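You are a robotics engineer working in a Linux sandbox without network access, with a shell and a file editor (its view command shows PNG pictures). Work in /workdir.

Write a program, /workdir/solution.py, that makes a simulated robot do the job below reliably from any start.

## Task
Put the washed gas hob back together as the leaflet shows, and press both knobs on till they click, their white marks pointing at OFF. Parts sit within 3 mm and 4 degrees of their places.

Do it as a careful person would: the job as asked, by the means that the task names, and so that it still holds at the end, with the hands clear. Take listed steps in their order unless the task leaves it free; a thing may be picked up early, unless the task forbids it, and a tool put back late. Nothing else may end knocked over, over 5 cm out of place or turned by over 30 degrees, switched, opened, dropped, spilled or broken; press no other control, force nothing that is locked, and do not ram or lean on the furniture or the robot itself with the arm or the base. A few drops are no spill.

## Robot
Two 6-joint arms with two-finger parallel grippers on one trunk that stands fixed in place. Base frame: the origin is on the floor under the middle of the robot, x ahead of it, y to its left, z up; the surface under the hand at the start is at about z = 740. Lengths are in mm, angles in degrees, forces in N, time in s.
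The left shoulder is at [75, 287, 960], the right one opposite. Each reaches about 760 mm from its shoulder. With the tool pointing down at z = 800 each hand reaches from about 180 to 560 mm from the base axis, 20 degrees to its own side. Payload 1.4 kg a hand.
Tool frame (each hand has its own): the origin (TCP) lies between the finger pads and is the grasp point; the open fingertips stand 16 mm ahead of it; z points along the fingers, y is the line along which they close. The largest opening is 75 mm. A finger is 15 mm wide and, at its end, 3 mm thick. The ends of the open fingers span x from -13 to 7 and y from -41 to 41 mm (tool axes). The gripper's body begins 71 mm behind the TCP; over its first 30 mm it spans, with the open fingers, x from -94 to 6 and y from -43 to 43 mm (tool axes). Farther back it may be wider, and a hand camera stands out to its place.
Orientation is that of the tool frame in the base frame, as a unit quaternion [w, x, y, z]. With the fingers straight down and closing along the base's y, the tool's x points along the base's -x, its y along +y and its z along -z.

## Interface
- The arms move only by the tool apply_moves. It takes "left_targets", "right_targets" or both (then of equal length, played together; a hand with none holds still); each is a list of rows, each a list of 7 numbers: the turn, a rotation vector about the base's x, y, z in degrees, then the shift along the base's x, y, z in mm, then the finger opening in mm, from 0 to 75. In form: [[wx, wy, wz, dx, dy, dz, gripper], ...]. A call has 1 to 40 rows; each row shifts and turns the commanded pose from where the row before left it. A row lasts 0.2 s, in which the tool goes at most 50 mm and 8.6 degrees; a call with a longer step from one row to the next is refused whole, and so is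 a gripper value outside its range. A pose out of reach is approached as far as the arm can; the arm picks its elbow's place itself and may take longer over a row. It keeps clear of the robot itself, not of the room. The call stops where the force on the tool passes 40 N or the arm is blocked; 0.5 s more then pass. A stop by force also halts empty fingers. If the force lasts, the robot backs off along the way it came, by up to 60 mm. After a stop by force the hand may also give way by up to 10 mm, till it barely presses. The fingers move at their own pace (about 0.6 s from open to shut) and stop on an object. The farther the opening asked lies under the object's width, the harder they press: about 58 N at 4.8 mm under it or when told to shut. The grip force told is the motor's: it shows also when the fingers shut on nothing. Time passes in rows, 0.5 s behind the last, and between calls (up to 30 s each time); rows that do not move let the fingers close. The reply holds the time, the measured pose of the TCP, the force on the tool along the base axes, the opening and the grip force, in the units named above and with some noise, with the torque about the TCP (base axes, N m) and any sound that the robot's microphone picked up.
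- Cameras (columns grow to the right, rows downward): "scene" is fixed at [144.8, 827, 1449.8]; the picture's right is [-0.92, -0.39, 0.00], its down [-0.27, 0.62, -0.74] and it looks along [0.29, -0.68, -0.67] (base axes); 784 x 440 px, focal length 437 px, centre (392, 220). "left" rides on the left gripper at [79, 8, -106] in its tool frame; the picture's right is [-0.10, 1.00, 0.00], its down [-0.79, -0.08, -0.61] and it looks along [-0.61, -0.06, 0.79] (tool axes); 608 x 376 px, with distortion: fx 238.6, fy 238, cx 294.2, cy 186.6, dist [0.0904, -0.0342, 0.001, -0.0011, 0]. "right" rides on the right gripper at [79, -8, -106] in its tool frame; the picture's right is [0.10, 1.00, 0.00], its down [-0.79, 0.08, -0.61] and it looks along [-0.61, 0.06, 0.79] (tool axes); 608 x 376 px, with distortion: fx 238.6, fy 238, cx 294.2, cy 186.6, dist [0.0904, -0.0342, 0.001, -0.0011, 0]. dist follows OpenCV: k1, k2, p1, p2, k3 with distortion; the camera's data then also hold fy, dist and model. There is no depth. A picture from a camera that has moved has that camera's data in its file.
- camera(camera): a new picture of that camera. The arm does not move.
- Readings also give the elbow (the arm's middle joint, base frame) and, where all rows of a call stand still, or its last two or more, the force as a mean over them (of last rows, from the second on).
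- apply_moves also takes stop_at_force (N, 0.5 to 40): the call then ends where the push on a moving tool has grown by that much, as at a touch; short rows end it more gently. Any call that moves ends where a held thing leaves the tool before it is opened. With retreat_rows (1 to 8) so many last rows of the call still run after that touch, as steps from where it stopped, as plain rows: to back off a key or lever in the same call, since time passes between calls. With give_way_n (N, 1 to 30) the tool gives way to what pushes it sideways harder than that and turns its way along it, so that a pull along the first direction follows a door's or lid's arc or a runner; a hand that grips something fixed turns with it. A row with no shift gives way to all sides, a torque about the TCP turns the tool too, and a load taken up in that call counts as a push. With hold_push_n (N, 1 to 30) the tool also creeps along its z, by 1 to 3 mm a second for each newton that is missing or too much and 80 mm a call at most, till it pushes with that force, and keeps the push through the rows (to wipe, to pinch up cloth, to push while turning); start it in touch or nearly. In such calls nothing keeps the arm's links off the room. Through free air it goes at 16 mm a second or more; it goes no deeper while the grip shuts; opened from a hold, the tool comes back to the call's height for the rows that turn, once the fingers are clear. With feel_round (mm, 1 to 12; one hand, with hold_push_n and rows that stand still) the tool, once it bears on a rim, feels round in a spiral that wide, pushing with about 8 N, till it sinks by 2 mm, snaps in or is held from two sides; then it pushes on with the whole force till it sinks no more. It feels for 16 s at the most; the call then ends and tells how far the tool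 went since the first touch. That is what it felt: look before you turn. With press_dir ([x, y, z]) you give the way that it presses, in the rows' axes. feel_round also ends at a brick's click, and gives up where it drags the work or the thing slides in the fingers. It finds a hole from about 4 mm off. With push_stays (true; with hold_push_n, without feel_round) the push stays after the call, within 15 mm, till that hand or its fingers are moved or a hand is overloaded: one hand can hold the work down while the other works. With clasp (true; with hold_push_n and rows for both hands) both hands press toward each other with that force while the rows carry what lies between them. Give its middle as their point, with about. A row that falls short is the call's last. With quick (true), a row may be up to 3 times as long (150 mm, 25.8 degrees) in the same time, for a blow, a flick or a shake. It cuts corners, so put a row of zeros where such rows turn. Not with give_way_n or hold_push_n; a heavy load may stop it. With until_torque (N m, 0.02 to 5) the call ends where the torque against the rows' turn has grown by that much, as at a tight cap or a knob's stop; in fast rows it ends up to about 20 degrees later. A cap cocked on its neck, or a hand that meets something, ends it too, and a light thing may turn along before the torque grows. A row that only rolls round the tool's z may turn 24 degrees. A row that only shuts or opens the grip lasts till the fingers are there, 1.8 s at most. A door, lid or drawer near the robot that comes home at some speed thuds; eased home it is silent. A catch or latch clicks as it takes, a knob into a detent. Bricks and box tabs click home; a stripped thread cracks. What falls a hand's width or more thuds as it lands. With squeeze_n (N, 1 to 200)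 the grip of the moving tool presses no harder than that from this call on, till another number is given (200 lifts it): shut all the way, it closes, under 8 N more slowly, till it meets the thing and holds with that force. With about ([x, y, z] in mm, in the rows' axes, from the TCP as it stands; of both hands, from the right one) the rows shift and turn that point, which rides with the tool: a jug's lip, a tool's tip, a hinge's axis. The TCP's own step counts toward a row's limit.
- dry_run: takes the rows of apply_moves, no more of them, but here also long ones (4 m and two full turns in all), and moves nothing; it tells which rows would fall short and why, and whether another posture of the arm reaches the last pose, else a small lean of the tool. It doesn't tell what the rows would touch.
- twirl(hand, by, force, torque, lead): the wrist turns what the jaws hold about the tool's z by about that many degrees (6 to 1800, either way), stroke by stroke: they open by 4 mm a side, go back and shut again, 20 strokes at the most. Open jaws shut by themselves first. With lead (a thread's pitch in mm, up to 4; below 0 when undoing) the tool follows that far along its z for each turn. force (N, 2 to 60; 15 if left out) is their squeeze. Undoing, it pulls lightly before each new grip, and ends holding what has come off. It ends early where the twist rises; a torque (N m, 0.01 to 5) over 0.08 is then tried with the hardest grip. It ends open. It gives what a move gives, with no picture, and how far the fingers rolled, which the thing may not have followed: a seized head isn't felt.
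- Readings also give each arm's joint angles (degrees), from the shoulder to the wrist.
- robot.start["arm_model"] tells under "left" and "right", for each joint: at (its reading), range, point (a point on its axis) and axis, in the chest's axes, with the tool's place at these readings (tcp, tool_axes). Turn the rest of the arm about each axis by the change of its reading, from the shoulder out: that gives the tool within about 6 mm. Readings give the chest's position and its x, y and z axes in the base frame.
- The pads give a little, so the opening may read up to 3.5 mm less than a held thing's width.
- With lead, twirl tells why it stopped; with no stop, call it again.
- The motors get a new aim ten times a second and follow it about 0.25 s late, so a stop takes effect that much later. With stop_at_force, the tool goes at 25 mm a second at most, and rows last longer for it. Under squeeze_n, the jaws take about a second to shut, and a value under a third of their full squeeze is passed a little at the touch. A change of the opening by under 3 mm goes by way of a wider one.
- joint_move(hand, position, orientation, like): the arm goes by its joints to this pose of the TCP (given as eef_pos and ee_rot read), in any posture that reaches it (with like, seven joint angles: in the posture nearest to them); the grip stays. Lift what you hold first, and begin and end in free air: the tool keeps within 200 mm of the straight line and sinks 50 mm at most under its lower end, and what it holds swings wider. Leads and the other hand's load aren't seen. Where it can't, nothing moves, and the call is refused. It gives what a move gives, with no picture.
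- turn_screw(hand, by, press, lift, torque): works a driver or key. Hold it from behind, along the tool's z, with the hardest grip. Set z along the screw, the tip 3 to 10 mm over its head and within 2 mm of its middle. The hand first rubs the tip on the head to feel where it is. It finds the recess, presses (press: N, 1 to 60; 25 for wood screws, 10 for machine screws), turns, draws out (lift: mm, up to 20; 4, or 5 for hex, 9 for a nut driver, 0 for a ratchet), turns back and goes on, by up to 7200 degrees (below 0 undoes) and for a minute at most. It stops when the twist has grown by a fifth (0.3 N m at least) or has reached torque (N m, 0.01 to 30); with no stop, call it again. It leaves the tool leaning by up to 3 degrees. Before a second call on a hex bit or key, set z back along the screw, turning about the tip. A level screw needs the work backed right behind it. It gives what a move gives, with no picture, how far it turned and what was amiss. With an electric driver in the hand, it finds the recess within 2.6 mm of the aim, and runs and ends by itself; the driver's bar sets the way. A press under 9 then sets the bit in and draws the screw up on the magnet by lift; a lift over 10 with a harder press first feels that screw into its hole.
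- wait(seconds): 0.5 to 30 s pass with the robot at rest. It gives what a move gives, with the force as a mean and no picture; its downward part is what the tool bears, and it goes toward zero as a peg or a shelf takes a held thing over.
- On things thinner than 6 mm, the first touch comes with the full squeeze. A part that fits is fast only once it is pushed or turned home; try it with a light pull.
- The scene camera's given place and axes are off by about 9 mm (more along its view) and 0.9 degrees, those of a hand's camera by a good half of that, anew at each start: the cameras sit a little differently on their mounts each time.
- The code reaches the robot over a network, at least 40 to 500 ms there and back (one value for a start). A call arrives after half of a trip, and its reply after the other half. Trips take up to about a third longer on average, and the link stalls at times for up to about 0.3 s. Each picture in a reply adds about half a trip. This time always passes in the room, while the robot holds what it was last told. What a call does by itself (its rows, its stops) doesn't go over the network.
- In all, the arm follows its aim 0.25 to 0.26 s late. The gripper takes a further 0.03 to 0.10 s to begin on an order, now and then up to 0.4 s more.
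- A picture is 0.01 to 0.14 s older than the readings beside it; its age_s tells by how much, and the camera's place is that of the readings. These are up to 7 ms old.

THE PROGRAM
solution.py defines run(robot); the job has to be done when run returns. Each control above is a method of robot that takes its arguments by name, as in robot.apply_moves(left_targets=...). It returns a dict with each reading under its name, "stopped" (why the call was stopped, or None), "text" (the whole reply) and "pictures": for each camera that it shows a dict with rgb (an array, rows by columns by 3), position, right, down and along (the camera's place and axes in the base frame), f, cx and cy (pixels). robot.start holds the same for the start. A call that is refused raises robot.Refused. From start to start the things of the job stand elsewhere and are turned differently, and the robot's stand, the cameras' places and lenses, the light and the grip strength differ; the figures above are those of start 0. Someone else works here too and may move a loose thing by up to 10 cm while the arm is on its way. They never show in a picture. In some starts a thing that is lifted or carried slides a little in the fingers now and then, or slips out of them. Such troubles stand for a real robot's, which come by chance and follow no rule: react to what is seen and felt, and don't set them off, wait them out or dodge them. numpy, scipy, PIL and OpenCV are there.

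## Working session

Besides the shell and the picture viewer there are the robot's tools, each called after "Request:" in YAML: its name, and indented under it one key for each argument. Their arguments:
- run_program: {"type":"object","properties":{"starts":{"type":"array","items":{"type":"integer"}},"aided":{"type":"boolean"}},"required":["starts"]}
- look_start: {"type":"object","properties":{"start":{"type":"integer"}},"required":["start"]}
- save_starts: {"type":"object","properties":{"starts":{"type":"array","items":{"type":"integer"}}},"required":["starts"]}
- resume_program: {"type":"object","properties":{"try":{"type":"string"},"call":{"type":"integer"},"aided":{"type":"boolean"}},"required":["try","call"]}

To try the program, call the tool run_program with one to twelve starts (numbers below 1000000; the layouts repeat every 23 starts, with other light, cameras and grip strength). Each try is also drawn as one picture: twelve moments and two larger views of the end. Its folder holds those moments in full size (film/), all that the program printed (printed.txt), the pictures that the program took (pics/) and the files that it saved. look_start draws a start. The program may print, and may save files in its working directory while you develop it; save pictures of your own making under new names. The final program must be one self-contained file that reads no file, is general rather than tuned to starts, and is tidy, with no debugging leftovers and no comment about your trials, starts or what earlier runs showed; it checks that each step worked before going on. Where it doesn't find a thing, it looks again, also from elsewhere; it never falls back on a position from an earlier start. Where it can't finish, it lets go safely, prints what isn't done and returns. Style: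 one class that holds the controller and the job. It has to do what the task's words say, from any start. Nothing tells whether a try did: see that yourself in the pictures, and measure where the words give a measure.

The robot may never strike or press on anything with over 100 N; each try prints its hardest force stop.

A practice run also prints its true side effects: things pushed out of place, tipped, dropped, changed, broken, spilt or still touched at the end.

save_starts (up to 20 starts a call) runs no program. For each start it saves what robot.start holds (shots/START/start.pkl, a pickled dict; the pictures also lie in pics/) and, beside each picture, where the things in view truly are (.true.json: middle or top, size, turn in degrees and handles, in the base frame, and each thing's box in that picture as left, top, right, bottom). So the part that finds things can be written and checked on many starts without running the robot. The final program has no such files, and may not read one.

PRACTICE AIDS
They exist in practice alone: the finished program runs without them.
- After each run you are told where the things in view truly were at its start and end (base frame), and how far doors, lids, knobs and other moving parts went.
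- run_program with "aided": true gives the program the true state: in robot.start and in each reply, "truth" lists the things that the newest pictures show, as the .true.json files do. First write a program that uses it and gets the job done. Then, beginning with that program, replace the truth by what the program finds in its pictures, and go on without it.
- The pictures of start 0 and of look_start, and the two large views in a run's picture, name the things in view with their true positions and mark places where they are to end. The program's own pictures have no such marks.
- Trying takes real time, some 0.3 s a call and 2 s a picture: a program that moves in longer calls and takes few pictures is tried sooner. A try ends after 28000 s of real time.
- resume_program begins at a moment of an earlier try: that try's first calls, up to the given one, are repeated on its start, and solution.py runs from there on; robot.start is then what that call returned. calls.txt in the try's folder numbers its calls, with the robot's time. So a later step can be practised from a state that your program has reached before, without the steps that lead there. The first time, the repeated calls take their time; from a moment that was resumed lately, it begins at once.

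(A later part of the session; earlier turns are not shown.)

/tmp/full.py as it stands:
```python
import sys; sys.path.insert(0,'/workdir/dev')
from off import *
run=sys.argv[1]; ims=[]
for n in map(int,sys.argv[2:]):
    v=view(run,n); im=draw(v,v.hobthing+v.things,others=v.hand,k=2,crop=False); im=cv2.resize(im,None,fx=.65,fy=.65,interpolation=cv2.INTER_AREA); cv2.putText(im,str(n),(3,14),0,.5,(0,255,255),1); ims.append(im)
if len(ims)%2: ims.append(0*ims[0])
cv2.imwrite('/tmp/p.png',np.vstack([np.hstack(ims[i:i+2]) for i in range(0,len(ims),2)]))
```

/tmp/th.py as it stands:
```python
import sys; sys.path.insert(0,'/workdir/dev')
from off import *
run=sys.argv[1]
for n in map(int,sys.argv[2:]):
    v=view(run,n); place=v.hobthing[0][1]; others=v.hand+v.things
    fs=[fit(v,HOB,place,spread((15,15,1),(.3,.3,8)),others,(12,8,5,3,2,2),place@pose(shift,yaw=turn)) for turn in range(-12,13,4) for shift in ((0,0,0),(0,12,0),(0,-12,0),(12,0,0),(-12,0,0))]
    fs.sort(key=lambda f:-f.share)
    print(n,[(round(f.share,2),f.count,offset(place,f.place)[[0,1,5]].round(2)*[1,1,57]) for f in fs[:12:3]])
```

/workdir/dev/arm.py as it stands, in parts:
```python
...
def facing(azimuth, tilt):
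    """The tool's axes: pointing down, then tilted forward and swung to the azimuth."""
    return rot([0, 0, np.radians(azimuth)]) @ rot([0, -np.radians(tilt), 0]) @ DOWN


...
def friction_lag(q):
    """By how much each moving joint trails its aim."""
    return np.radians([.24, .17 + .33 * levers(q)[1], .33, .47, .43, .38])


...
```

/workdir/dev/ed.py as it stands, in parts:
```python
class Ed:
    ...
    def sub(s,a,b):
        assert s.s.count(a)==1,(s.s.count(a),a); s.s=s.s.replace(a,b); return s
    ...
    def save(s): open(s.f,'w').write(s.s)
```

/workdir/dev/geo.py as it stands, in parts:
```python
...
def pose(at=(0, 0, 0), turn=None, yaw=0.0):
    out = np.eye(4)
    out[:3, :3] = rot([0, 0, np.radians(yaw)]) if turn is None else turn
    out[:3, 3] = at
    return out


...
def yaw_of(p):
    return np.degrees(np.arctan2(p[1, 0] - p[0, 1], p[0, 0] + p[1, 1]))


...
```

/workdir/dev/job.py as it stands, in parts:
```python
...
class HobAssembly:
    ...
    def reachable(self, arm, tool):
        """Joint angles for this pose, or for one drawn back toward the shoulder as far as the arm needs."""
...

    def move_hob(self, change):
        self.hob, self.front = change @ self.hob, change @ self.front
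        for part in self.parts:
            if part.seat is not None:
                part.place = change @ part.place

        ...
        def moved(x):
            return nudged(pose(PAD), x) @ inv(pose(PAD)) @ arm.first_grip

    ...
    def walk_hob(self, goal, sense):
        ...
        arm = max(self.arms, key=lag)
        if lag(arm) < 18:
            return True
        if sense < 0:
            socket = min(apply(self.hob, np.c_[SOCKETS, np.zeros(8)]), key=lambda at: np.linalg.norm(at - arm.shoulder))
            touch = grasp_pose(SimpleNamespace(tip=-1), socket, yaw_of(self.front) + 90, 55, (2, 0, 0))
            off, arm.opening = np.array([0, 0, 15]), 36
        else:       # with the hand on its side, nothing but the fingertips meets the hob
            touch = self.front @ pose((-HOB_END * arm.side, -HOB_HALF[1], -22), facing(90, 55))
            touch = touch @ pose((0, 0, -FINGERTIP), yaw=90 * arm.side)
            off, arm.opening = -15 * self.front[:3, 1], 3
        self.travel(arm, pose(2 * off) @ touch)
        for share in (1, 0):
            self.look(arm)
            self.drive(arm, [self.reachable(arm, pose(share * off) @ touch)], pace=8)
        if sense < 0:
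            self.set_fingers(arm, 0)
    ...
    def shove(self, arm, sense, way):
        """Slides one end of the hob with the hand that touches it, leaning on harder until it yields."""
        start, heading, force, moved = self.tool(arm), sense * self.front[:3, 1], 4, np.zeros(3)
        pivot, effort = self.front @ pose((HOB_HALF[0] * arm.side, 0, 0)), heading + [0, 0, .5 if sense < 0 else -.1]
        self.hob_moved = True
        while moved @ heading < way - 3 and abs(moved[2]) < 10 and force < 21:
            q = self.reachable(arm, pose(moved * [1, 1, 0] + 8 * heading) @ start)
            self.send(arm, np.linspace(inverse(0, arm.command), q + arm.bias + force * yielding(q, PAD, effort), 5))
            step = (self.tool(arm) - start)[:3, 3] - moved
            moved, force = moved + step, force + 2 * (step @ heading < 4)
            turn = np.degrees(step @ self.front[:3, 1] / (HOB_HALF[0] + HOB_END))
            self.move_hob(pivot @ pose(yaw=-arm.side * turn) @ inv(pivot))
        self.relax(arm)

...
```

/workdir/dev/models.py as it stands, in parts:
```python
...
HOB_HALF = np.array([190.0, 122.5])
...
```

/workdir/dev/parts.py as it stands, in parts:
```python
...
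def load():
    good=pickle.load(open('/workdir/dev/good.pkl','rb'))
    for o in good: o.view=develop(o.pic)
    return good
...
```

```bash
cd /workdir; python3 /tmp/full.py 038_start12 9 12 14 15; python3 /tmp/th.py 038_start12 3 9 12 14 15; cat dev/off.py; sed -n 1,400p dev/geo.py | head -380
```

```text
3 [(np.float64(0.9), np.int64(215), array([ 0.02, -0.03, -0.  ])), (np.float64(0.89), np.int64(212), array([-0.03,  0.01,  0.  ])), (np.float64(0.89), np.int64(213), array([-0.  , -0.02,  0.  ])), (np.float64(0.89), np.int64(213), array([-0.  , -0.01,  0.  ]))]
9 [(np.float64(0.9), np.int64(152), array([-0.  ,  0.01, -0.  ])), (np.float64(0.9), np.int64(151), array([-0.  ,  0.01, -0.  ])), (np.float64(0.9), np.int64(151), array([-0.  ,  0.01, -0.  ])), (np.float64(0.88), np.int64(153), array([ 0.01,  0.06, -0.  ]))]
12 [(np.float64(0.7), np.int64(84), array([ 0.49, -0.14, -0.  ])), (np.float64(0.65), np.int64(80), array([ 0.22, -0.6 ,  0.57])), (np.float64(0.41), np.int64(56), array([-2.61,  1.88,  6.27])), (np.float64(0.39), np.int64(68), array([ 2.32, -0.61, -4.56]))]
14 [(np.float64(0.35), np.int64(84), array([ 4.72,  0.64, -5.7 ])), (np.float64(0.3), np.int64(60), array([ 6.64,  6.26, -9.69])), (np.float64(0.29), np.int64(86), array([ 4.71, -5.53,  0.  ])), (np.float64(0.25), np.int64(76), array([  7.91,   0.91, -10.26]))]
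15 [(np.float64(0.4), np.int64(64), array([-1.58,  3.21,  1.14])), (np.float64(0.35), np.int64(104), array([-3.53, -6.52,  1.14])), (np.float64(0.35), np.int64(80), array([-0.64, -0.81,  2.28])), (np.float64(0.3), np.int64(91), array([-12.78,  -3.91,   2.85]))]
"""Offline access to the views that debug.py saved."""
import sys,glob,pickle; sys.path.insert(0,'/workdir/dev')
from job import *
from util import draw,fitsize,bundle
from mont import mont
np.set_printoptions(precision=2,suppress=True,linewidth=200)
def view(run,n):
    f=f'/workdir/runs/{run}/v/%03d'%n; d=pickle.load(open(f+'.pkl','rb')); rgb=cv2.imread(f+'.png')[...,::-1]
    v=develop({**d['lens'],'rgb':rgb}); v.raw=rgb; v.d=d; v.camera=d['camera']; v.tool=d['tool']; v.n=n; v.run=run
    v.hand=v.robot=[(fingers(round(d['width']*2)/2),v.tool),(HAND_BODY,v.tool),(BODY,inv(v.camera))]
    v.hobthing=[(HOB,inv(v.camera)@d['hob'])] if d['hob'] is not None else []
    v.things=[(KINDS[k].model,inv(v.camera)@p) for k,p,_,_ in d['parts']]
    return v
def views(run): return [view(run,int(f[-7:-4])) for f in sorted(glob.glob(f'/workdir/runs/{run}/v/[0-9]*.pkl'))]
def state(run,i=0): return pickle.load(open(sorted(glob.glob(f'/workdir/runs/{run}/v/state*.pkl'),key=lambda f:int(f.split('state')[-1][:-4]))[i],'rb'))
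def crop(v,place,r,size=300,things=None,gamma=.7,others=()):
    uv=pixels(v,place[:2,3]/place[2,3]); s=r*240/place[2,3]+5; k=size/(2*s)
    im=(255*np.clip(v.rgb/200,0,1)**gamma).astype('u1')[...,::-1].copy()
    A=np.array([[-k,0,size/2+k*uv[0]],[0,-k,size/2+k*uv[1]]]); im=cv2.warpAffine(im,A,(size,size),flags=cv2.INTER_CUBIC)
    for i,(m,p) in enumerate(things or []):
        e=visible_edges(v,m,p,list(others)+[t for j,t in enumerate(things) if j!=i])
        if len(e.points):
            for q,sn in zip(pixels(v,flatten(p,e.points,e.tangents)[0])@A[:,:2].T+A[:,2],e.sense): cv2.circle(im,(int(q[0]*8),int(q[1]*8)),9,(0,255,0) if sn else (255,0,255),-1,shift=3)
    cv2.putText(im,str(v.n),(3,14),0,.5,(0,255,255),1); return im
from functools import lru_cache
from types import SimpleNamespace

import cv2
import numpy as np
from scipy.spatial import ConvexHull, cKDTree
from scipy.spatial.transform import Rotation

# ---------------------------------------------------------------- poses (4 x 4 matrices, mm)


def unit(v):
    return v / np.maximum(np.linalg.norm(v, axis=-1, keepdims=True), 1e-12)


def rot(vector):
    """Rotation matrix of a rotation vector in radians."""
    return cv2.Rodrigues(np.asarray(vector, float))[0]


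def rotvec(matrix):
    return Rotation.from_matrix(matrix).as_rotvec()


def pose(at=(0, 0, 0), turn=None, yaw=0.0):
    out = np.eye(4)
    out[:3, :3] = rot([0, 0, np.radians(yaw)]) if turn is None else turn
    out[:3, 3] = at
    return out


def inv(p):
    return pose(-p[:3, :3].T @ p[:3, 3], p[:3, :3].T)


def apply(p, points):
    return np.asarray(points, float) @ p[:3, :3].T + p[:3, 3]


def lifted(p, height):
    return pose((0, 0, height)) @ p


def nudged(p, step):
    """The pose shifted by step[:3] and turned by step[3:], both in its own axes."""
    return p @ pose(step[:3], rot(step[3:6]))


def offset(a, b):
    """The step that nudges pose a to pose b."""
    d = inv(a) @ b
    return np.r_[d[:3, 3], rotvec(d[:3, :3])]


def yaw_of(p):
    return np.degrees(np.arctan2(p[1, 0] - p[0, 1], p[0, 0] + p[1, 1]))


def lean_of(p):
    return np.degrees(np.arccos(np.clip(p[2, 2], -1, 1)))


def wrap(angle, period=360.0):
    return (angle + period / 2) % period - period / 2


def jacobian(place_of, x):
    """How the pose place_of(x) is nudged by each element of x."""
    place = place_of(x)
    return np.array([offset(place, place_of(x + step)) for step in np.eye(len(x)) * 1e-5]).T * 1e5


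def spread(mm, degrees):
    """Information matrix of a pose with these standard deviations along and about its axes."""
    return np.diag(1 / np.r_[np.ones(3) * mm, np.radians(np.ones(3) * degrees)] ** 2)


# ---------------------------------------------------------------- solid models

BLACK, GLOSS, BRASS, METAL, PLATE, WHITE, HAND, NOTHING = range(8)
SHADE = np.array([0, 1, 1, 2, 2, 3, 0, 2])      # the surfaces ranked by brightness


def lathe(tone, profile, at=(0, 0), faint=()):
    """A turned body of one tone, or one a stretch. The (r, z) profile runs counter-clockwise; faint corners show no edge."""
    return SimpleNamespace(tone=tone, profile=np.array(profile, float), at=np.array(at, float), faint=faint)


def hull(tone, corners, pitch=3.0):
    """A convex body around these corners."""
    return SimpleNamespace(tone=tone, corners=np.array(corners, float), pitch=pitch)


def box(tone, xs, ys, zs, yaw=0.0, pitch=3.0):
    return hull(tone, apply(pose(yaw=yaw), [(x, y, z) for x in xs for y in ys for z in zs]), pitch)


def solid(*bodies):
    """Joins bodies to a model: faces to cast rays on, and points with tangents along its edges."""
    cones, planes, points, tangents = [], [], [], []
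    for body in bodies:
        if hasattr(body, "profile"):
            for i, (r, z) in enumerate(body.profile):
                if r > 0 and i not in body.faint:
                    a = np.linspace(0, 2 * np.pi, int(16 + 1.5 * r + .01), endpoint=False) + .1
                    points.append(np.c_[body.at[0] + r * np.cos(a), body.at[1] + r * np.sin(a), z + 0 * a])
                    tangents.append(np.c_[-np.sin(a), np.cos(a), 0 * a])
            tones = np.broadcast_to(body.tone, len(body.profile) - 1)
            cones += [[*body.at, *a, *b, tone] for a, b, tone in zip(body.profile, body.profile[1:], tones)]
            continue
        shell = ConvexHull(body.corners)
        planes.append((np.unique(shell.equations.round(6), axis=0), body.tone))
        edges = {tuple(sorted(set(shell.simplices[i]) & set(shell.simplices[j])))
                 for i, near in enumerate(shell.neighbors) for j in near
                 if shell.equations[i, :3] @ shell.equations[j, :3] < .999}
        for a, b in (body.corners[list(e)] for e in sorted(edges)):
            count = int(np.linalg.norm(b - a) / body.pitch + .51)
            points.append(a + (b - a) * (np.arange(count)[:, None] + .5) / max(count, 1))
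            tangents.append(np.tile(unit(b - a), (count, 1)))
    points = np.vstack(points)
    centre = (points.min(0) + points.max(0)) / 2
    return SimpleNamespace(cones=np.array(cones).reshape(-1, 7), planes=planes, points=points, centre=centre,
                           tangents=np.vstack(tangents), radius=np.linalg.norm(points - centre, axis=1).max() + 3)


def edges_of(model, eye):
    """Points and tangents of the model's edges and of its outlines as seen from eye."""
    points, tangents = [model.points], [model.tangents]
    for x, y, r0, z0, r1, z1, _ in model.cones[model.cones[:, 5] - model.cones[:, 3] > 2.2]:
        cosine = (r0 + (r1 - r0) * (eye[2] - z0) / (z1 - z0)) / np.hypot(eye[0] - x, eye[1] - y)
        if abs(cosine) < 1:
            count = int((z1 - z0) / 1.5 + .01)
            share = (np.arange(count)[:, None] + .5) / count
            for a in np.arctan2(eye[1] - y, eye[0] - x) + np.arccos(cosine) * np.array([-1, 1]):
                low = np.array([x + r0 * np.cos(a), y + r0 * np.sin(a), z0])
                high = np.array([x + r1 * np.cos(a), y + r1 * np.sin(a), z1])
                points.append(low + share * (high - low))
                tangents.append(np.tile(unit(high - low), (count, 1)))
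    return np.vstack(points), np.vstack(tangents)


def cast(model, eye, rays):
    """For each ray from eye: how many ray lengths away it meets the model, and the tone there."""
    depth, tone = np.full(len(rays), np.inf), np.full(len(rays), NOTHING)
    near = np.linalg.norm(np.cross(unit(rays), model.centre - eye), axis=1) < model.radius
    if not near.any():
        return depth, tone
    rays, hits, tones = rays[near], [], []
    with np.errstate(divide="ignore", invalid="ignore"):
        if len(model.cones):
            x, y, r0, z0, r1, z1, cone_tones = model.cones.T
            dx, dy, dz = rays.T[:, :, None]
            ex, ey, ez = eye[0] - x, eye[1] - y, eye[2] - z0
            flat = z1 == z0
            slope = (r1 - r0) / np.where(flat, 1, z1 - z0)
            r = r0 + slope * ez
            a, b = dx * dx + dy * dy - (slope * dz) ** 2, dx * ex + dy * ey - slope * dz * r
            root = np.sqrt(b * b - a * (ex * ex + ey * ey - r * r))
            t = np.where(flat, -ez / dz, (-b - np.sign(z1 - z0) * root) / a)
            share = np.where(flat, (np.hypot(ex + t * dx, ey + t * dy) - r0) / (r1 - r0), (ez + t * dz) / (z1 - z0))
            hits.append(np.where((t > 0) & (share >= 0) & (share <= 1), t, np.inf))
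            tones += list(cone_tones)
        for planes, plane_tone in model.planes:
            rate = rays @ planes[:, :3].T
            t = -(planes[:, :3] @ eye + planes[:, 3]) / rate
            enter, leave = np.where(rate < 0, t, -np.inf).max(1), np.where(rate >= 0, t, np.inf).min(1)
            hits.append(np.where((enter < leave) & (enter > 0), enter, np.inf)[:, None])
            tones.append(plane_tone)
    hits = np.hstack(hits)
    depth[near] = hits.min(1)
    tone[near] = np.where(np.isfinite(depth[near]), np.array(tones, int)[hits.argmin(1)], NOTHING)
    return depth, tone


def cast_all(things, xy):
    """Depth and tone at these image-plane points; things are (model, pose in the camera) pairs."""
    rays = np.c_[xy, np.ones(len(xy))]
    depth, tone = np.full(len(xy), np.inf), np.full(len(xy), NOTHING)
    for model, place in things:
        d, t = cast(model, inv(place)[:3, 3], rays @ place[:3, :3])
        tone, depth = np.where(d < depth, t, tone), np.minimum(d, depth)
    return depth, tone


# ---------------------------------------------------------------- fitting models to pictures


def camera_pose(picture):
    u, _, vt = np.linalg.svd(np.array([picture["right"], picture["down"], picture["along"]]).T)
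    return pose(picture["position"], u @ vt)


def develop(picture):
    """A picture made ready for measuring: a grey plane, one in which even gleaming brass is dark, and the lens."""
    rgb = cv2.GaussianBlur(np.asarray(picture["rgb"], np.float32), (0, 0), .6)
    light = np.maximum(np.percentile(rgb[:len(rgb) // 2], 75, axis=(0, 1)), .6 * np.percentile(rgb, 90, axis=(0, 1)))
    rgb *= 140 / np.maximum(light, 20).astype(np.float32)
    return SimpleNamespace(rgb=rgb, grey=rgb @ np.float32([.3, .5, .2]), blue=rgb @ np.float32([-.6, -.15, 1]),
                           f=np.array([picture["f"], picture.get("fy", picture["f"])]),
                           centre=np.array([picture["cx"], picture["cy"]]), dist=picture.get("dist", np.zeros(5)))


def pixels(view, xy):
    """Pixel places of image-plane points (x / z, y / z)."""
    k1, k2, p1, p2, k3 = view.dist
    x, y = xy[..., 0], xy[..., 1]
    r2 = np.minimum(x * x + y * y, 2.6)
    scale = 1 + r2 * (k1 + r2 * (k2 + r2 * k3))
    bent = np.stack([x * scale + 2 * p1 * x * y + p2 * (r2 + 2 * x * x),
                     y * scale + 2 * p2 * x * y + p1 * (r2 + 2 * y * y)], -1)
    return bent * view.f + view.centre


def unbend(view, uv):
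    """Image-plane points of pixel places."""
    xy = (uv - view.centre) / view.f
    for _ in range(8):
        xy = xy + .9 * (uv - pixels(view, xy)) / view.f
    return xy


def in_frame(view, uv, margin=3):
    return ((uv > margin) & (uv < np.array(view.grey.shape[::-1]) - 1 - margin)).all(-1)


def sample(plane, uv):
    return cv2.remap(plane, uv.astype(np.float32), None, cv2.INTER_LINEAR, borderMode=cv2.BORDER_REPLICATE)


def flatten(place, points, tangents):
    """Image-plane places and normals of edge points, and their depths."""
    p, t = apply(place, points), tangents @ place[:3, :3].T
    xy = p[:, :2] / np.maximum(p[:, 2:], 1)
    along = unit(t[:, :2] - xy * t[:, 2:])
    return xy, np.c_[-along[:, 1], along[:, 0]], p[:, 2]


def visible_edges(view, model, place, others, clearance=3.0):
    """The model's edge points that the camera sees, with the sense of the contrast expected across them."""
    points, tangents = edges_of(model, inv(place)[:3, 3])
    xy, normals, z = flatten(place, points, tangents)
    index = np.flatnonzero((z > 20) & in_frame(view, pixels(view, xy)))
    xy, normals, z = xy[index], normals[index] / view.f[0], z[index]
    sides = np.vstack([xy - .7 * normals, xy + .7 * normals])
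    depth, tone = (a.reshape(2, -1) for a in cast_all([(model, place), *others], sides))
    own = cast_all([(model, place)], np.vstack([xy, sides]))[0].reshape(3, -1)
    wide = np.vstack([xy - clearance * normals, xy + clearance * normals])
    cover = cast_all(others, wide)[0].reshape(2, -1)
    sense = np.sign(SHADE[tone[1]] - SHADE[tone[0]])
    keep = (own[0] > z - .8) & (np.abs(own[1:] - z).min(0) < 4 + z / 40) & (cover.min(0) > z - 2)
    keep &= (depth.max(0) > z - 4) & (SHADE[tone].max(0) > 0)
    index = index[keep]
    return SimpleNamespace(index=index, points=points[index], tangents=tangents[index], sense=sense[keep],
                           brass=((tone == BRASS).any(0) & (SHADE[tone].min(0) > 0))[keep],
                           sure=np.where((sense == 0) | (SHADE[tone].max(0) < 2), .3, 1)[keep])


def share_in_frame(view, model, place):
    return in_frame(view, pixels(view, flatten(place, model.points, model.tangents)[0])).mean()


def share_in_sight(view, model, place, others):
    """The share of the model's edges in the picture that these other things leave in sight."""
    left, whole = (len(visible_edges(view, model, place, things).points) for things in (others, ()))
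    return left / max(whole, 1)


def edge_profiles(view, edges, place, reach):
    """The contrast in the expected sense along each edge point's normal, at half-pixel steps."""
    xy, normals, _ = flatten(place, edges.points, edges.tangents)
    steps = np.arange(-2 * reach - 2, 2 * reach + 3) / 2
    uv = pixels(view, xy[:, None] + normals[:, None] * steps[:, None] / view.f[0])
    values = np.where(edges.brass[:, None], sample(view.blue, uv), sample(view.grey, uv))
    slope = (values[:, 2:] - values[:, :-2]) * in_frame(view, uv[:, 1:-1], 0)
    return xy, normals, steps[1:-1], np.where(edges.sense[:, None] == 0, np.abs(slope), slope * edges.sense[:, None])


def match_edges(view, edges, place, reach):
    """Where each edge lies in the picture (image plane), its normal, and the weight of that find."""
    xy, normals, steps, slope = edge_profiles(view, edges, place, reach)
    left, mid, right = slope[:, :-2], slope[:, 1:-1], slope[:, 2:]
    merit = np.where((mid >= left) & (mid > right) & (mid > 2.5), np.sqrt(np.abs(mid)), 0)
    merit *= np.exp(-.5 * (steps[1:-1] / (.7 * reach)) ** 2)
    best = np.arange(len(xy)), merit.argmax(1)
    bend = np.minimum(left[best] - 2 * mid[best] + right[best], -1e-6)
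    shift = steps[1:-1][best[1]] + np.clip(.25 * (left[best] - right[best]) / bend, -.5, .5)
    weight = (merit[best] > 0) * np.clip(mid[best] / 14, 0, 1) * np.where(edges.sense == 0, .6, 1)
    return xy + normals * shift[:, None] / view.f[0], normals, weight


def edge_errors(view, place, points, found, normals):
    """Pixel distances from model points to their finds, and their rates with a nudge of the pose."""
    p = apply(place, points)
    xy = p[:, :2] / p[:, 2:]
    rate = np.c_[normals, -(normals * xy).sum(1)] * view.f[0] / p[:, 2:] @ place[:3, :3]
    return ((found - xy) * normals).sum(1) * view.f[0], np.c_[rate, np.cross(points, rate)]


def fit(view, model, place, prior, others=(), reaches=(8, 5, 3, 2, 2), start=None):
    """Fits the model's pose in the camera to the picture's edges, held to `place` by the information `prior`.

    Gives the pose, the information that the picture adds, and the share and count of edge points that agree.
    """
    now = place if start is None else start
    failed = SimpleNamespace(place=now, info=np.zeros((6, 6)), share=0.0, count=0, seen=0)
    for reach in reaches:
        edges = visible_edges(view, model, now, others)
        if len(edges.points) < 8:
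            return failed
        found, normals, weight = match_edges(view, edges, now, reach)
        swell = 0.0     # blur moves every dark-to-light edge a little toward one side
        for scale in np.array([.6, .4, .3, .25]) * reach:
            error, rate = edge_errors(view, now, edges.points, found, normals)
            error, rate = error - swell * edges.sense, np.c_[rate, edges.sense]
            w = weight / (1 + (error / scale) ** 2) ** 2 * .25 / scale ** 2
            info = rate.T @ (rate * w[:, None])
            info[6, 6] += 25
            pull = rate.T @ (w * error) + np.r_[prior @ offset(now, place), -25 * swell]
            step = np.linalg.solve(info + np.pad(prior, (0, 1)), pull)
            now, swell = nudged(now, step), swell + step[6]
    agree = (np.abs(error) < 1) & (weight > .15)
    return SimpleNamespace(place=now, info=info[:6, :6] - np.outer(info[6, :6], info[6, :6]) / info[6, 6],
                           share=np.average(agree, weights=edges.sure), count=agree.sum(), seen=len(agree))


def slopes(view, others, brass):
    """The picture's brightness slopes, cut to a length under 1, and zero where these known things are in sight."""
    smooth = cv2.GaussianBlur(view.blue if brass else view.grey, (0, 0), 1.0)
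    slope = np.dstack([cv2.Sobel(smooth, cv2.CV_32F, 1, 0), cv2.Sobel(smooth, cv2.CV_32F, 0, 1)]) / 8
    slope /= np.sqrt((slope ** 2).sum(2, keepdims=True) + 2.0 ** 2)
    return cv2.copyMakeBorder((slope * uncovered(view, others)[..., None])[1:-1, 1:-1], 1, 1, 1, 1, cv2.BORDER_CONSTANT)


def uncovered(view, things):
    """A mask of the pixels in which none of these things is in sight."""
    rows, columns = view.grey.shape
    uv = np.stack(np.meshgrid(np.arange(1.5, columns, 4), np.arange(1.5, rows, 4)), -1)
    free = np.isinf(cast_all(things, unbend(view, uv.reshape(-1, 2)))[0]).reshape(uv.shape[:2])
    return cv2.erode(cv2.resize(np.uint8(free), (columns, rows), interpolation=cv2.INTER_NEAREST), np.ones((5, 5)))


def scan(view, slope, model, place, span):
    """Slides the model over the plane it stands on. Gives how well it matches at best (up to 1), and that pose."""
    edges = visible_edges(view, model, place, ())
    if len(edges.points) < 16:
        return 0.0, place
    some = np.linspace(0, len(edges.points) - 1, 56).astype(int)
    normals, sense = flatten(place, edges.points[some], edges.tangents[some])[1], edges.sense[some]
    steps = np.arange(-span, span, np.linalg.norm(place[:3, 3]) / 110)
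    shifts = np.stack(np.meshgrid(steps, steps), -1).reshape(-1, 2)
    p = np.float32(apply(place, edges.points[some]) + (shifts @ place[:3, :2].T)[:, None])
    found = sample(slope, pixels(view, p[..., :2] / np.maximum(p[..., 2:], 1)))
    across = found[..., 0] * normals[:, 0] + found[..., 1] * normals[:, 1]
    along = found[..., 1] * normals[:, 0] - found[..., 0] * normals[:, 1]
    score = np.average(across * np.where(sense == 0, across, np.abs(across) * sense) - along ** 2, 1, edges.sure[some])
    return score.max(), place @ pose((*shifts[score.argmax()], 0))


def dark_spots(view, others):
    """Image-plane places of the most marked small spots that are darker than all around them."""
    light, depths = np.log(view.grey + 10), []
    for radius in (4, 6, 9, 13, 18):
        circle = cv2.circle(np.zeros((2 * radius + 1,) * 2, np.uint8), (radius, radius), radius, 1)
        depths.append(cv2.erode(cv2.GaussianBlur(light, (0, 0), 1), circle) - cv2.GaussianBlur(light, (0, 0), radius / 4))
    depth = cv2.GaussianBlur(np.max(depths, axis=0), (0, 0), 1) * uncovered(view, others)
    rows, columns = np.nonzero((depth == cv2.dilate(depth, np.ones((11, 11)))) & (depth > .15))
    return unbend(view, np.c_[columns, rows][np.argsort(-depth[rows, columns])[:40]])
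```

View /tmp/p.png

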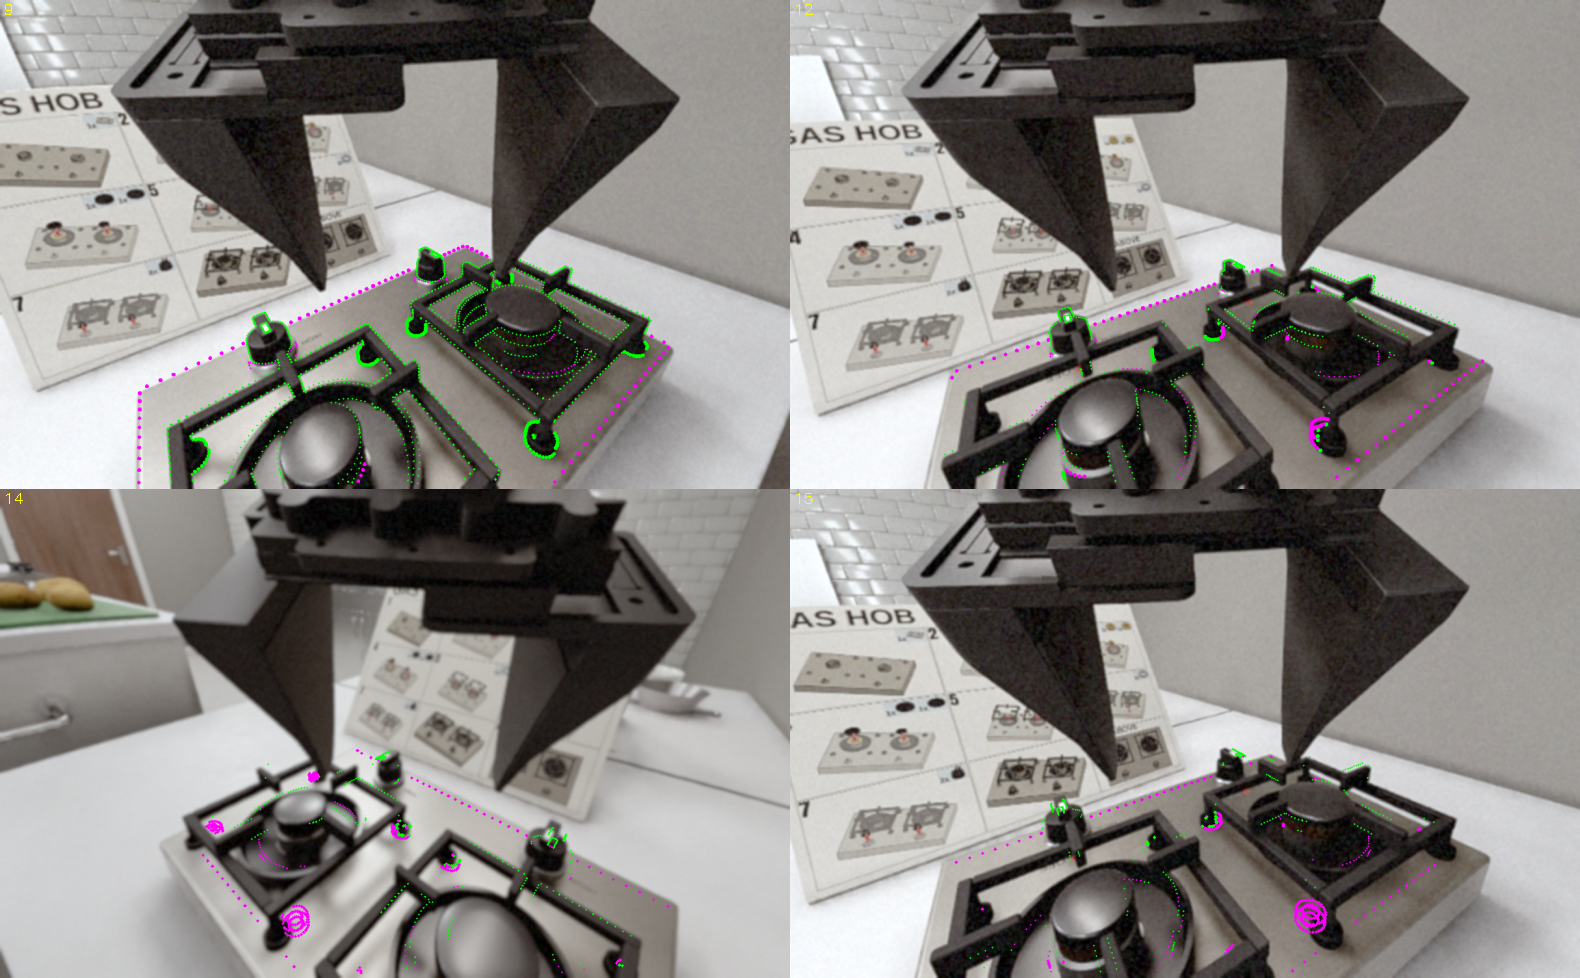

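```bash
cd /workdir; python3 - <<'E'
import pickle,numpy as np
for n in (1,3,6,9,12,14,15):
    d=pickle.load(open('runs/038_start12/v/%03d.pkl'%n,'rb')); print(n,np.linalg.det(d['hob'][:3,:3])-1)
E
grep -n "hob \[" runs/037_start12/log.txt | cut -c1-200 | sed -n 1,40p
```

```text
1 -9.596802241773617e-10
3 -9.596802363898149e-08
6 -8.829019610967492e-06
9 -0.00045900567117340696
12 -0.02089766143441696
14 -0.08100668655877585
15 -0.08100668655877585
10:272 574   hob [663.3  -1.2] 90.9 (array([10.4, -1.4, -0.1]), 18.7, array([-0.8, -1.1,  1.6,  2.5, -0.3,  0.4]), array([551.9, 155.7, 806.4]))
11:273 576   hob [663.   -1.2] 91.0 (array([11.9, -1.7, -1. ]), 18.7, array([-1.1, -1.3,  1.6,  4.2, -0.4,  0.5]), array([551.4, 155.5, 806.4]))
12:274 578   hob [662.8  -1.2] 91.0 (array([12.8,  0.2,  0.4]), 18.7, array([-1.3, -1.5,  1.7,  5.4, -0.8,  0.4]), array([551. , 155.2, 806.1]))
13:275 579   hob [662.   -1.3] 91.3 (array([11.2, -0.2,  0.2]), 18.7, array([-1.4, -1.5,  1.9,  6.2, -1.2,  0.2]), array([549.4, 154.1, 805.8]))
14:276 581   hob [659.9  -1.3] 91.9 (array([13.8, -0.6, -0.3]), 18.7, array([-1.6, -1.2,  1.8,  6.9, -1.2,  0. ]), array([545.6, 152.9, 806.2]))
15:277 582   hob [656.5  -1.5] 92.9 (array([13.2, -0.4,  0. ]), 18.7, array([-1.6, -1.1,  2. ,  6.8, -1.7, -0.3]), array([539.4, 150.4, 806.1]))
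16:278 584   hob [653.6  -1.6] 93.8 (array([13.2,  0.4, -0.2]), 18.7, array([-1.7, -1.1,  2.1,  7. , -1.7, -0.2]), array([534.1, 149. , 806.3]))
17:279 586   hob [650.3  -1.9] 94.8 (array([12.6,  0. , -0.4]), 18.7, array([-1.6, -1. ,  2.2,  6.6, -1.8, -0.2]), array([528.1, 147. , 806.2]))
18:280 587   hob [647.   -2.2] 95.8 (array([12.8,  0.3, -0.5]), 18.7, array([-1.7, -1. ,  2.2,  6.5, -1.6, -0.2]), array([522. , 144.9, 805.8]))
19:281 589   hob [644.3  -2.5] 96.6 (array([14. , -0.1,  0.2]), 18.5, array([-1.8, -1.2,  2.4,  6.7, -1.7, -0. ]), array([517. , 142.8, 806. ]))
20:282 590   hob [641.8  -2.8] 97.4 (array([13.2,  1. ,  1. ]), 18.5, array([-1.9, -1.2,  2.4,  6.7, -1.6,  0.1]), array([512.5, 141.3, 805.8]))
21:283 592   hob [638.6  -3.2] 98.3 (array([13.2, -0.4,  0.1]), 18.5, array([-1.9, -1. ,  2.1,  6.7, -1.5,  0. ]), array([506.6, 139.4, 806. ]))
22:284 594   hob [636.4  -3.6] 99.0 (array([12.3,  0.8, -0.6]), 18.5, array([-2. , -1.2,  2.6,  6.4, -1.5,  0.1]), array([502.4, 137.6, 806. ]))
23:285 595   hob [634.6  -3.8] 99.6 (array([13.3,  0.2, -0.3]), 18.5, array([-2.1, -1.3,  2.5,  7.1, -1.7,  0.1]), array([499.2, 136.2, 805.9]))
24:286 597   hob [630.7  -4.6] 100.8 (array([13. ,  0.7, -0.1]), 18.5, array([-2. , -0.8,  2.3,  7.2, -1.8,  0. ]), array([491.8, 133.3, 806.1]))
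25:287 599   hob [626.8  -5.3] 102.0 (array([15. , -0.2, -2.8]), 18.4, array([-2. , -0.9,  2.3,  7.4, -2. ,  0.2]), array([484.7, 130.5, 806.1]))
26:288 600   hob [623.4  -6.1] 103.0 (array([13. ,  0.8,  0. ]), 18.4, array([-2.2, -0.9,  2.6,  6.9, -1.8,  0.2]), array([478.3, 127.6, 806.2]))
30:293 610   hob [622.8  -2.9] 102.6 (array([-2.5,  2.1, -1.7]), 75.1, array([-0.3,  0.2, -0.3,  0.1,  0.3,  0.1]), array([531.5,  44.7, 937.4]))
41:301 638   hob [622.   -3.1] 102.4 (array([11.7,  3.8, -1. ]), 18.7, array([ 0. , -1.2,  1.7,  3. ,  0.1,  0. ]), array([ 550.7, -182. ,  806.6]))
42:302 640   hob [621.5  -3.2] 102.2 (array([ 9.9,  2.2, -0.3]), 18.7, array([ 0.2, -1.5,  1.8,  5. , -0. ,  0.1]), array([ 549.8, -182.2,  806.1]))
43:303 641   hob [620.6  -3.4] 101.9 (array([12.8,  4.4, -0.4]), 18.7, array([ 0.1, -1.5,  2. ,  6. , -0.1,  0.1]), array([ 548.1, -182.5,  806.2]))
44:304 643   hob [619.4  -3.7] 101.5 (array([12.2,  3.5, -0.6]), 18.7, array([-0. , -1.5,  2.3,  6.9, -0.1,  0.2]), array([ 545.7, -182.7,  806.1]))
45:305 644   hob [616.7  -4.2] 100.7 (array([13.2,  3.2,  1.2]), 18.7, array([-0. , -1.1,  2.4,  7.2, -0.2,  0.4]), array([ 540.5, -182.6,  806.1]))
46:306 646   hob [613.6  -4.8] 99.8 (array([11.5,  3.2, -0.1]), 18.7, array([ 0.1, -1. ,  2.3,  7.2, -0.4,  0.5]), array([ 534.7, -182.4,  806.2]))
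47:307 648   hob [611.4  -5.1] 99.1 (array([14.4,  3.3, -0.4]), 18.7, array([ 0.1, -1.2,  2.5,  7.5, -0.5,  0.4]), array([ 530.2, -181.6,  806.3]))
48:308 649   hob [608.5  -5.6] 98.2 (array([12.8,  3.3,  0.6]), 18.7, array([ 0.2, -1. ,  2.3,  7.4, -0.7,  0.4]), array([ 524.7, -181.4,  806.2]))
49:309 651   hob [605.6  -6. ] 97.4 (array([15.4,  4.4, -3.1]), 18.5, array([ 0.2, -0.9,  2.4,  7.2, -0.5,  0.4]), array([ 519.2, -181. ,  806.6]))
50:310 652   hob [603.   -6.3] 96.5 (array([13.2,  3. , -0.1]), 18.5, array([ 0.1, -0.9,  2.9,  6.3, -0.4,  0.2]), array([ 514. , -180.3,  806.5]))
51:311 654   hob [600.3  -6.6] 95.7 (array([12.6,  2.9,  0.7]), 18.5, array([ 0.2, -1. ,  2.6,  6.9, -0.4,  0.3]), array([ 508.9, -179.9,  806.4]))
52:312 656   hob [597.8  -6.8] 95.0 (array([13.1,  3.8,  0.3]), 18.5, array([ 0.2, -0.9,  2.8,  6.8, -0.5,  0.2]), array([ 504. , -179.4,  806.5]))
53:313 657   hob [595.2  -7. ] 94.2 (array([12.3,  2.6, -0.3]), 18.5, array([ 0.2, -0.9,  2.8,  6.7, -0.5,  0.2]), array([ 499. , -179.1,  806.4]))
54:314 659   hob [592.5  -7.2] 93.4 (array([13. ,  4.6, -0.6]), 18.5, array([ 0.4, -0.9,  2.7,  6.9, -0.7,  0.2]), array([ 493.9, -179. ,  806.4]))
55:315 660   hob [589.8  -7.3] 92.6 (array([13.5,  3.1, -0.9]), 18.4, array([ 0.3, -0.9,  2.6,  7.2, -0.8,  0.1]), array([ 488.7, -178.1,  806.2]))
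56:316 662   hob [586.8  -7.4] 91.7 (array([11. ,  1.4,  0.9]), 18.4, array([ 0.3, -0.9,  2.5,  7.4, -0.6,  0.2]), array([ 482.8, -177.3,  806.3]))
57:317 664   hob [583.6  -7.5] 90.7 (array([12.1,  3.3,  1.1]), 18.4, array([ 0.3, -0.7,  2.5,  7. , -0.6,  0.1]), array([ 476.6, -176.4,  806.7]))
61:322 674   hob [584.4 -13.1] 91.2 (array([-3.4, -2. , -1.1]), 75.1, array([-0.2, -0.1,  0.7, -0.5,  0.2,  0.1]), array([511.5, -50.2, 952.6]))
71:329 690   hob [583.8 -13.2] 91.0 (array([10.5,  1.2, -0.7]), 18.7, array([ 0.7, -0.9,  1.9,  2.3, -0.1, -0.2]), array([ 478.1, -174.4,  806.5]))
72:330 692   hob [583.1 -13.2] 90.8 (array([12.9,  1.6, -1.4]), 18.7, array([ 0.9, -1. ,  1.9,  4.1,  0.1, -0.2]), array([ 476.8, -173.9,  806.6]))
73:331 693   hob [582.4 -13.2] 90.5 (array([12.8,  0.3, -1.1]), 18.7, array([ 1. , -1.2,  2.2,  5.3,  0.4, -0.2]), array([ 475.5, -173.7,  806.1]))
74:332 695   hob [581.  -13.2] 90.1 (array([11. , -0.8, -1.4]), 18.7, array([ 1. , -1. ,  2.4,  6.2,  0.7, -0.1]), array([ 472.9, -172.9,  806.4]))
```

```bash
cd /workdir/dev; cat ed.py; PYTHONPATH=. python3 - <<'E'
from ed import Ed
e=Ed('job.py')
e.sub('''    def move_hob(self, change):
        self.hob,''','''    def move_hob(self, change):
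        change = pose(change[:3, 3], yaw=yaw_of(change))        # or rounding errors would feed on themselves
        self.hob,''')
e.sub('''-HOB_HALF[1], -22), facing(90, 55))''','''-HOB_HALF[1] - 7, -22), facing(90, 55))''')
e.sub('''        pivot, effort = self.front @ pose((HOB_HALF[0] * arm.side, 0, 0)), heading + [0, 0, .5 if sense < 0 else -.1]
        self.hob_moved = True
        while moved @ heading < way - 3 and abs(moved[2]) < 10 and force < 21:
            q = self.reachable(arm, pose(moved * [1, 1, 0] + 8 * heading) @ start)
''','''        pivot, self.hob_moved = self.front @ pose((HOB_HALF[0] * arm.side, 0, 0)), True
        while moved @ heading < way - 3 and abs(moved[2]) < 12 and force < 21:
            q = self.reachable(arm, pose(moved * [1, 1, 0] + 8 * heading) @ start)
            effort = heading + [0, 0, .5 if sense < 0 else -.1 - moved[2] / 20]     # a pull lifts, a push keeps level
            q += np.sign(q - arm.q) * friction_lag(q) * (sense > 0)
''')
e.save()
E
cd ..; cat solution.py
```

```text
class Ed:
    def __init__(s,f): s.f='/workdir/dev/'+f; s.s=open(s.f).read()
    def sub(s,a,b):
        assert s.s.count(a)==1,(s.s.count(a),a); s.s=s.s.replace(a,b); return s
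    def between(s,a,b,new):
        assert s.s.count(a)==1,(s.s.count(a),a); i=s.s.index(a); j=s.s.index(b,i); s.s=s.s[:i]+new+s.s[j:]; return s
    def save(s): open(s.f,'w').write(s.s)
import sys; sys.path.insert(0,'/workdir/dev'); import debug
def run(robot): debug.run(robot,stop=None,resume=('037_start12',543))
```

Request:
resume_program:
  try: "037_start12"
  call: 543
  aided: true

```text
start 12: the program ran to its end; ended at 1679 s after 223 calls; force stops 8, the hardest at 40 N; side effects: none; picture: runs/039_start12/film.png
truly, at the start (base frame, mm): gas hob middle [658.0, -8.0, 776.0], turned 90.0 degrees; drip ring middle [455.0, 468.0, 748.0], turned 40.0 degrees; large burner crown middle [414.0, -211.0, 749.0], turned -79.0 degrees; large burner cap middle [467.0, 313.0, 748.0], turned -78.0 degrees; pan support middle [636.0, 392.0, 765.0], turned 165.0 degrees; knob bezel middle [412.0, 156.0, 744.0], turned -27.0 degrees; drip ring middle [462.0, -353.0, 748.0], turned 87.0 degrees; small burner crown middle [386.0, 293.0, 749.0], turned 177.0 degrees; small burner cap middle [476.0, -94.0, 748.0], turned -112.0 degrees; pan support middle [636.0, -321.0, 765.0], turned 80.0 degrees; knob bezel middle [427.0, -25.0, 744.0], turned -100.0 degrees; hob knob middle [445.0, 41.0, 755.0], turned -47.0 degrees; hob knob middle [487.0, -182.0, 755.0], turned 55.0 degrees
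truly, at the end (base frame, mm): gas hob middle [656.0, -10.0, 776.0], turned 90.0 degrees; drip ring middle [621.0, 82.0, 798.0], turned -35.0 degrees; large burner crown middle [622.0, -102.0, 811.0], turned -62.0 degrees; large burner cap middle [621.0, -102.0, 822.0], turned -123.0 degrees; pan support middle [621.0, 82.0, 815.0], turned -180.0 degrees; knob bezel middle [743.0, 83.0, 794.0], turned -17.0 degrees; drip ring middle [621.0, -102.0, 798.0], turned 120.0 degrees; small burner crown middle [621.0, 82.0, 811.0], turned 117.0 degrees; small burner cap middle [621.0, 82.0, 822.0], turned -93.0 degrees; pan support middle [622.0, -102.0, 815.0], turned 90.0 degrees; knob bezel middle [744.0, -102.0, 794.0], turned -129.0 degrees; hob knob middle [744.0, 83.0, 814.0], turned 91.0 degrees; hob knob middle [744.0, -103.0, 814.0], turned 90.0 degrees
Trying again: the right arm was stopped: stopped in row 5 (right hand): the force on the tool passed its limit at 40 N (the readings are from after the stop); the commanded pose is now the measured one
Trying again: the left arm was stopped: stopped in row 5 (left hand): the force on the tool passed its limit at 40 N (the readings are from after the stop); the commanded pose is now the measured one
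Trying again: the left arm was stopped: stopped in row 5 (left hand): the force on the tool passed its limit at 40 N (the readings are from after the stop); the commanded pose is now the measured one
Trying again: the left arm was stopped: stopped in row 4 (left hand): the force on the tool passed its limit at 40 N (the readings are from after the stop); the commanded pose is now the measured one
Trying again: the left arm was stopped: stopped in row 5 (left hand): the force on the tool passed its limit at 40 N (the readings are from after the stop); the commanded pose is now the measured one
Trying again: the right arm was stopped: stopped in row 5 (right hand): the force on the tool passed its limit at 40 N (the readings are from after the stop); the commanded pose is now the measured one
Trying again: the right arm was stopped: stopped in row 5 (right hand): the force on the tool passed its limit at 40 N (the readings are from after the stop); the commanded pose is now the measured one
Trying again: the left arm was stopped: stopped in row 5 (left hand): the force on the tool passed its limit at 40 N (the readings are from after the stop); the commanded pose is now the measured one
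The hob is put together.
```

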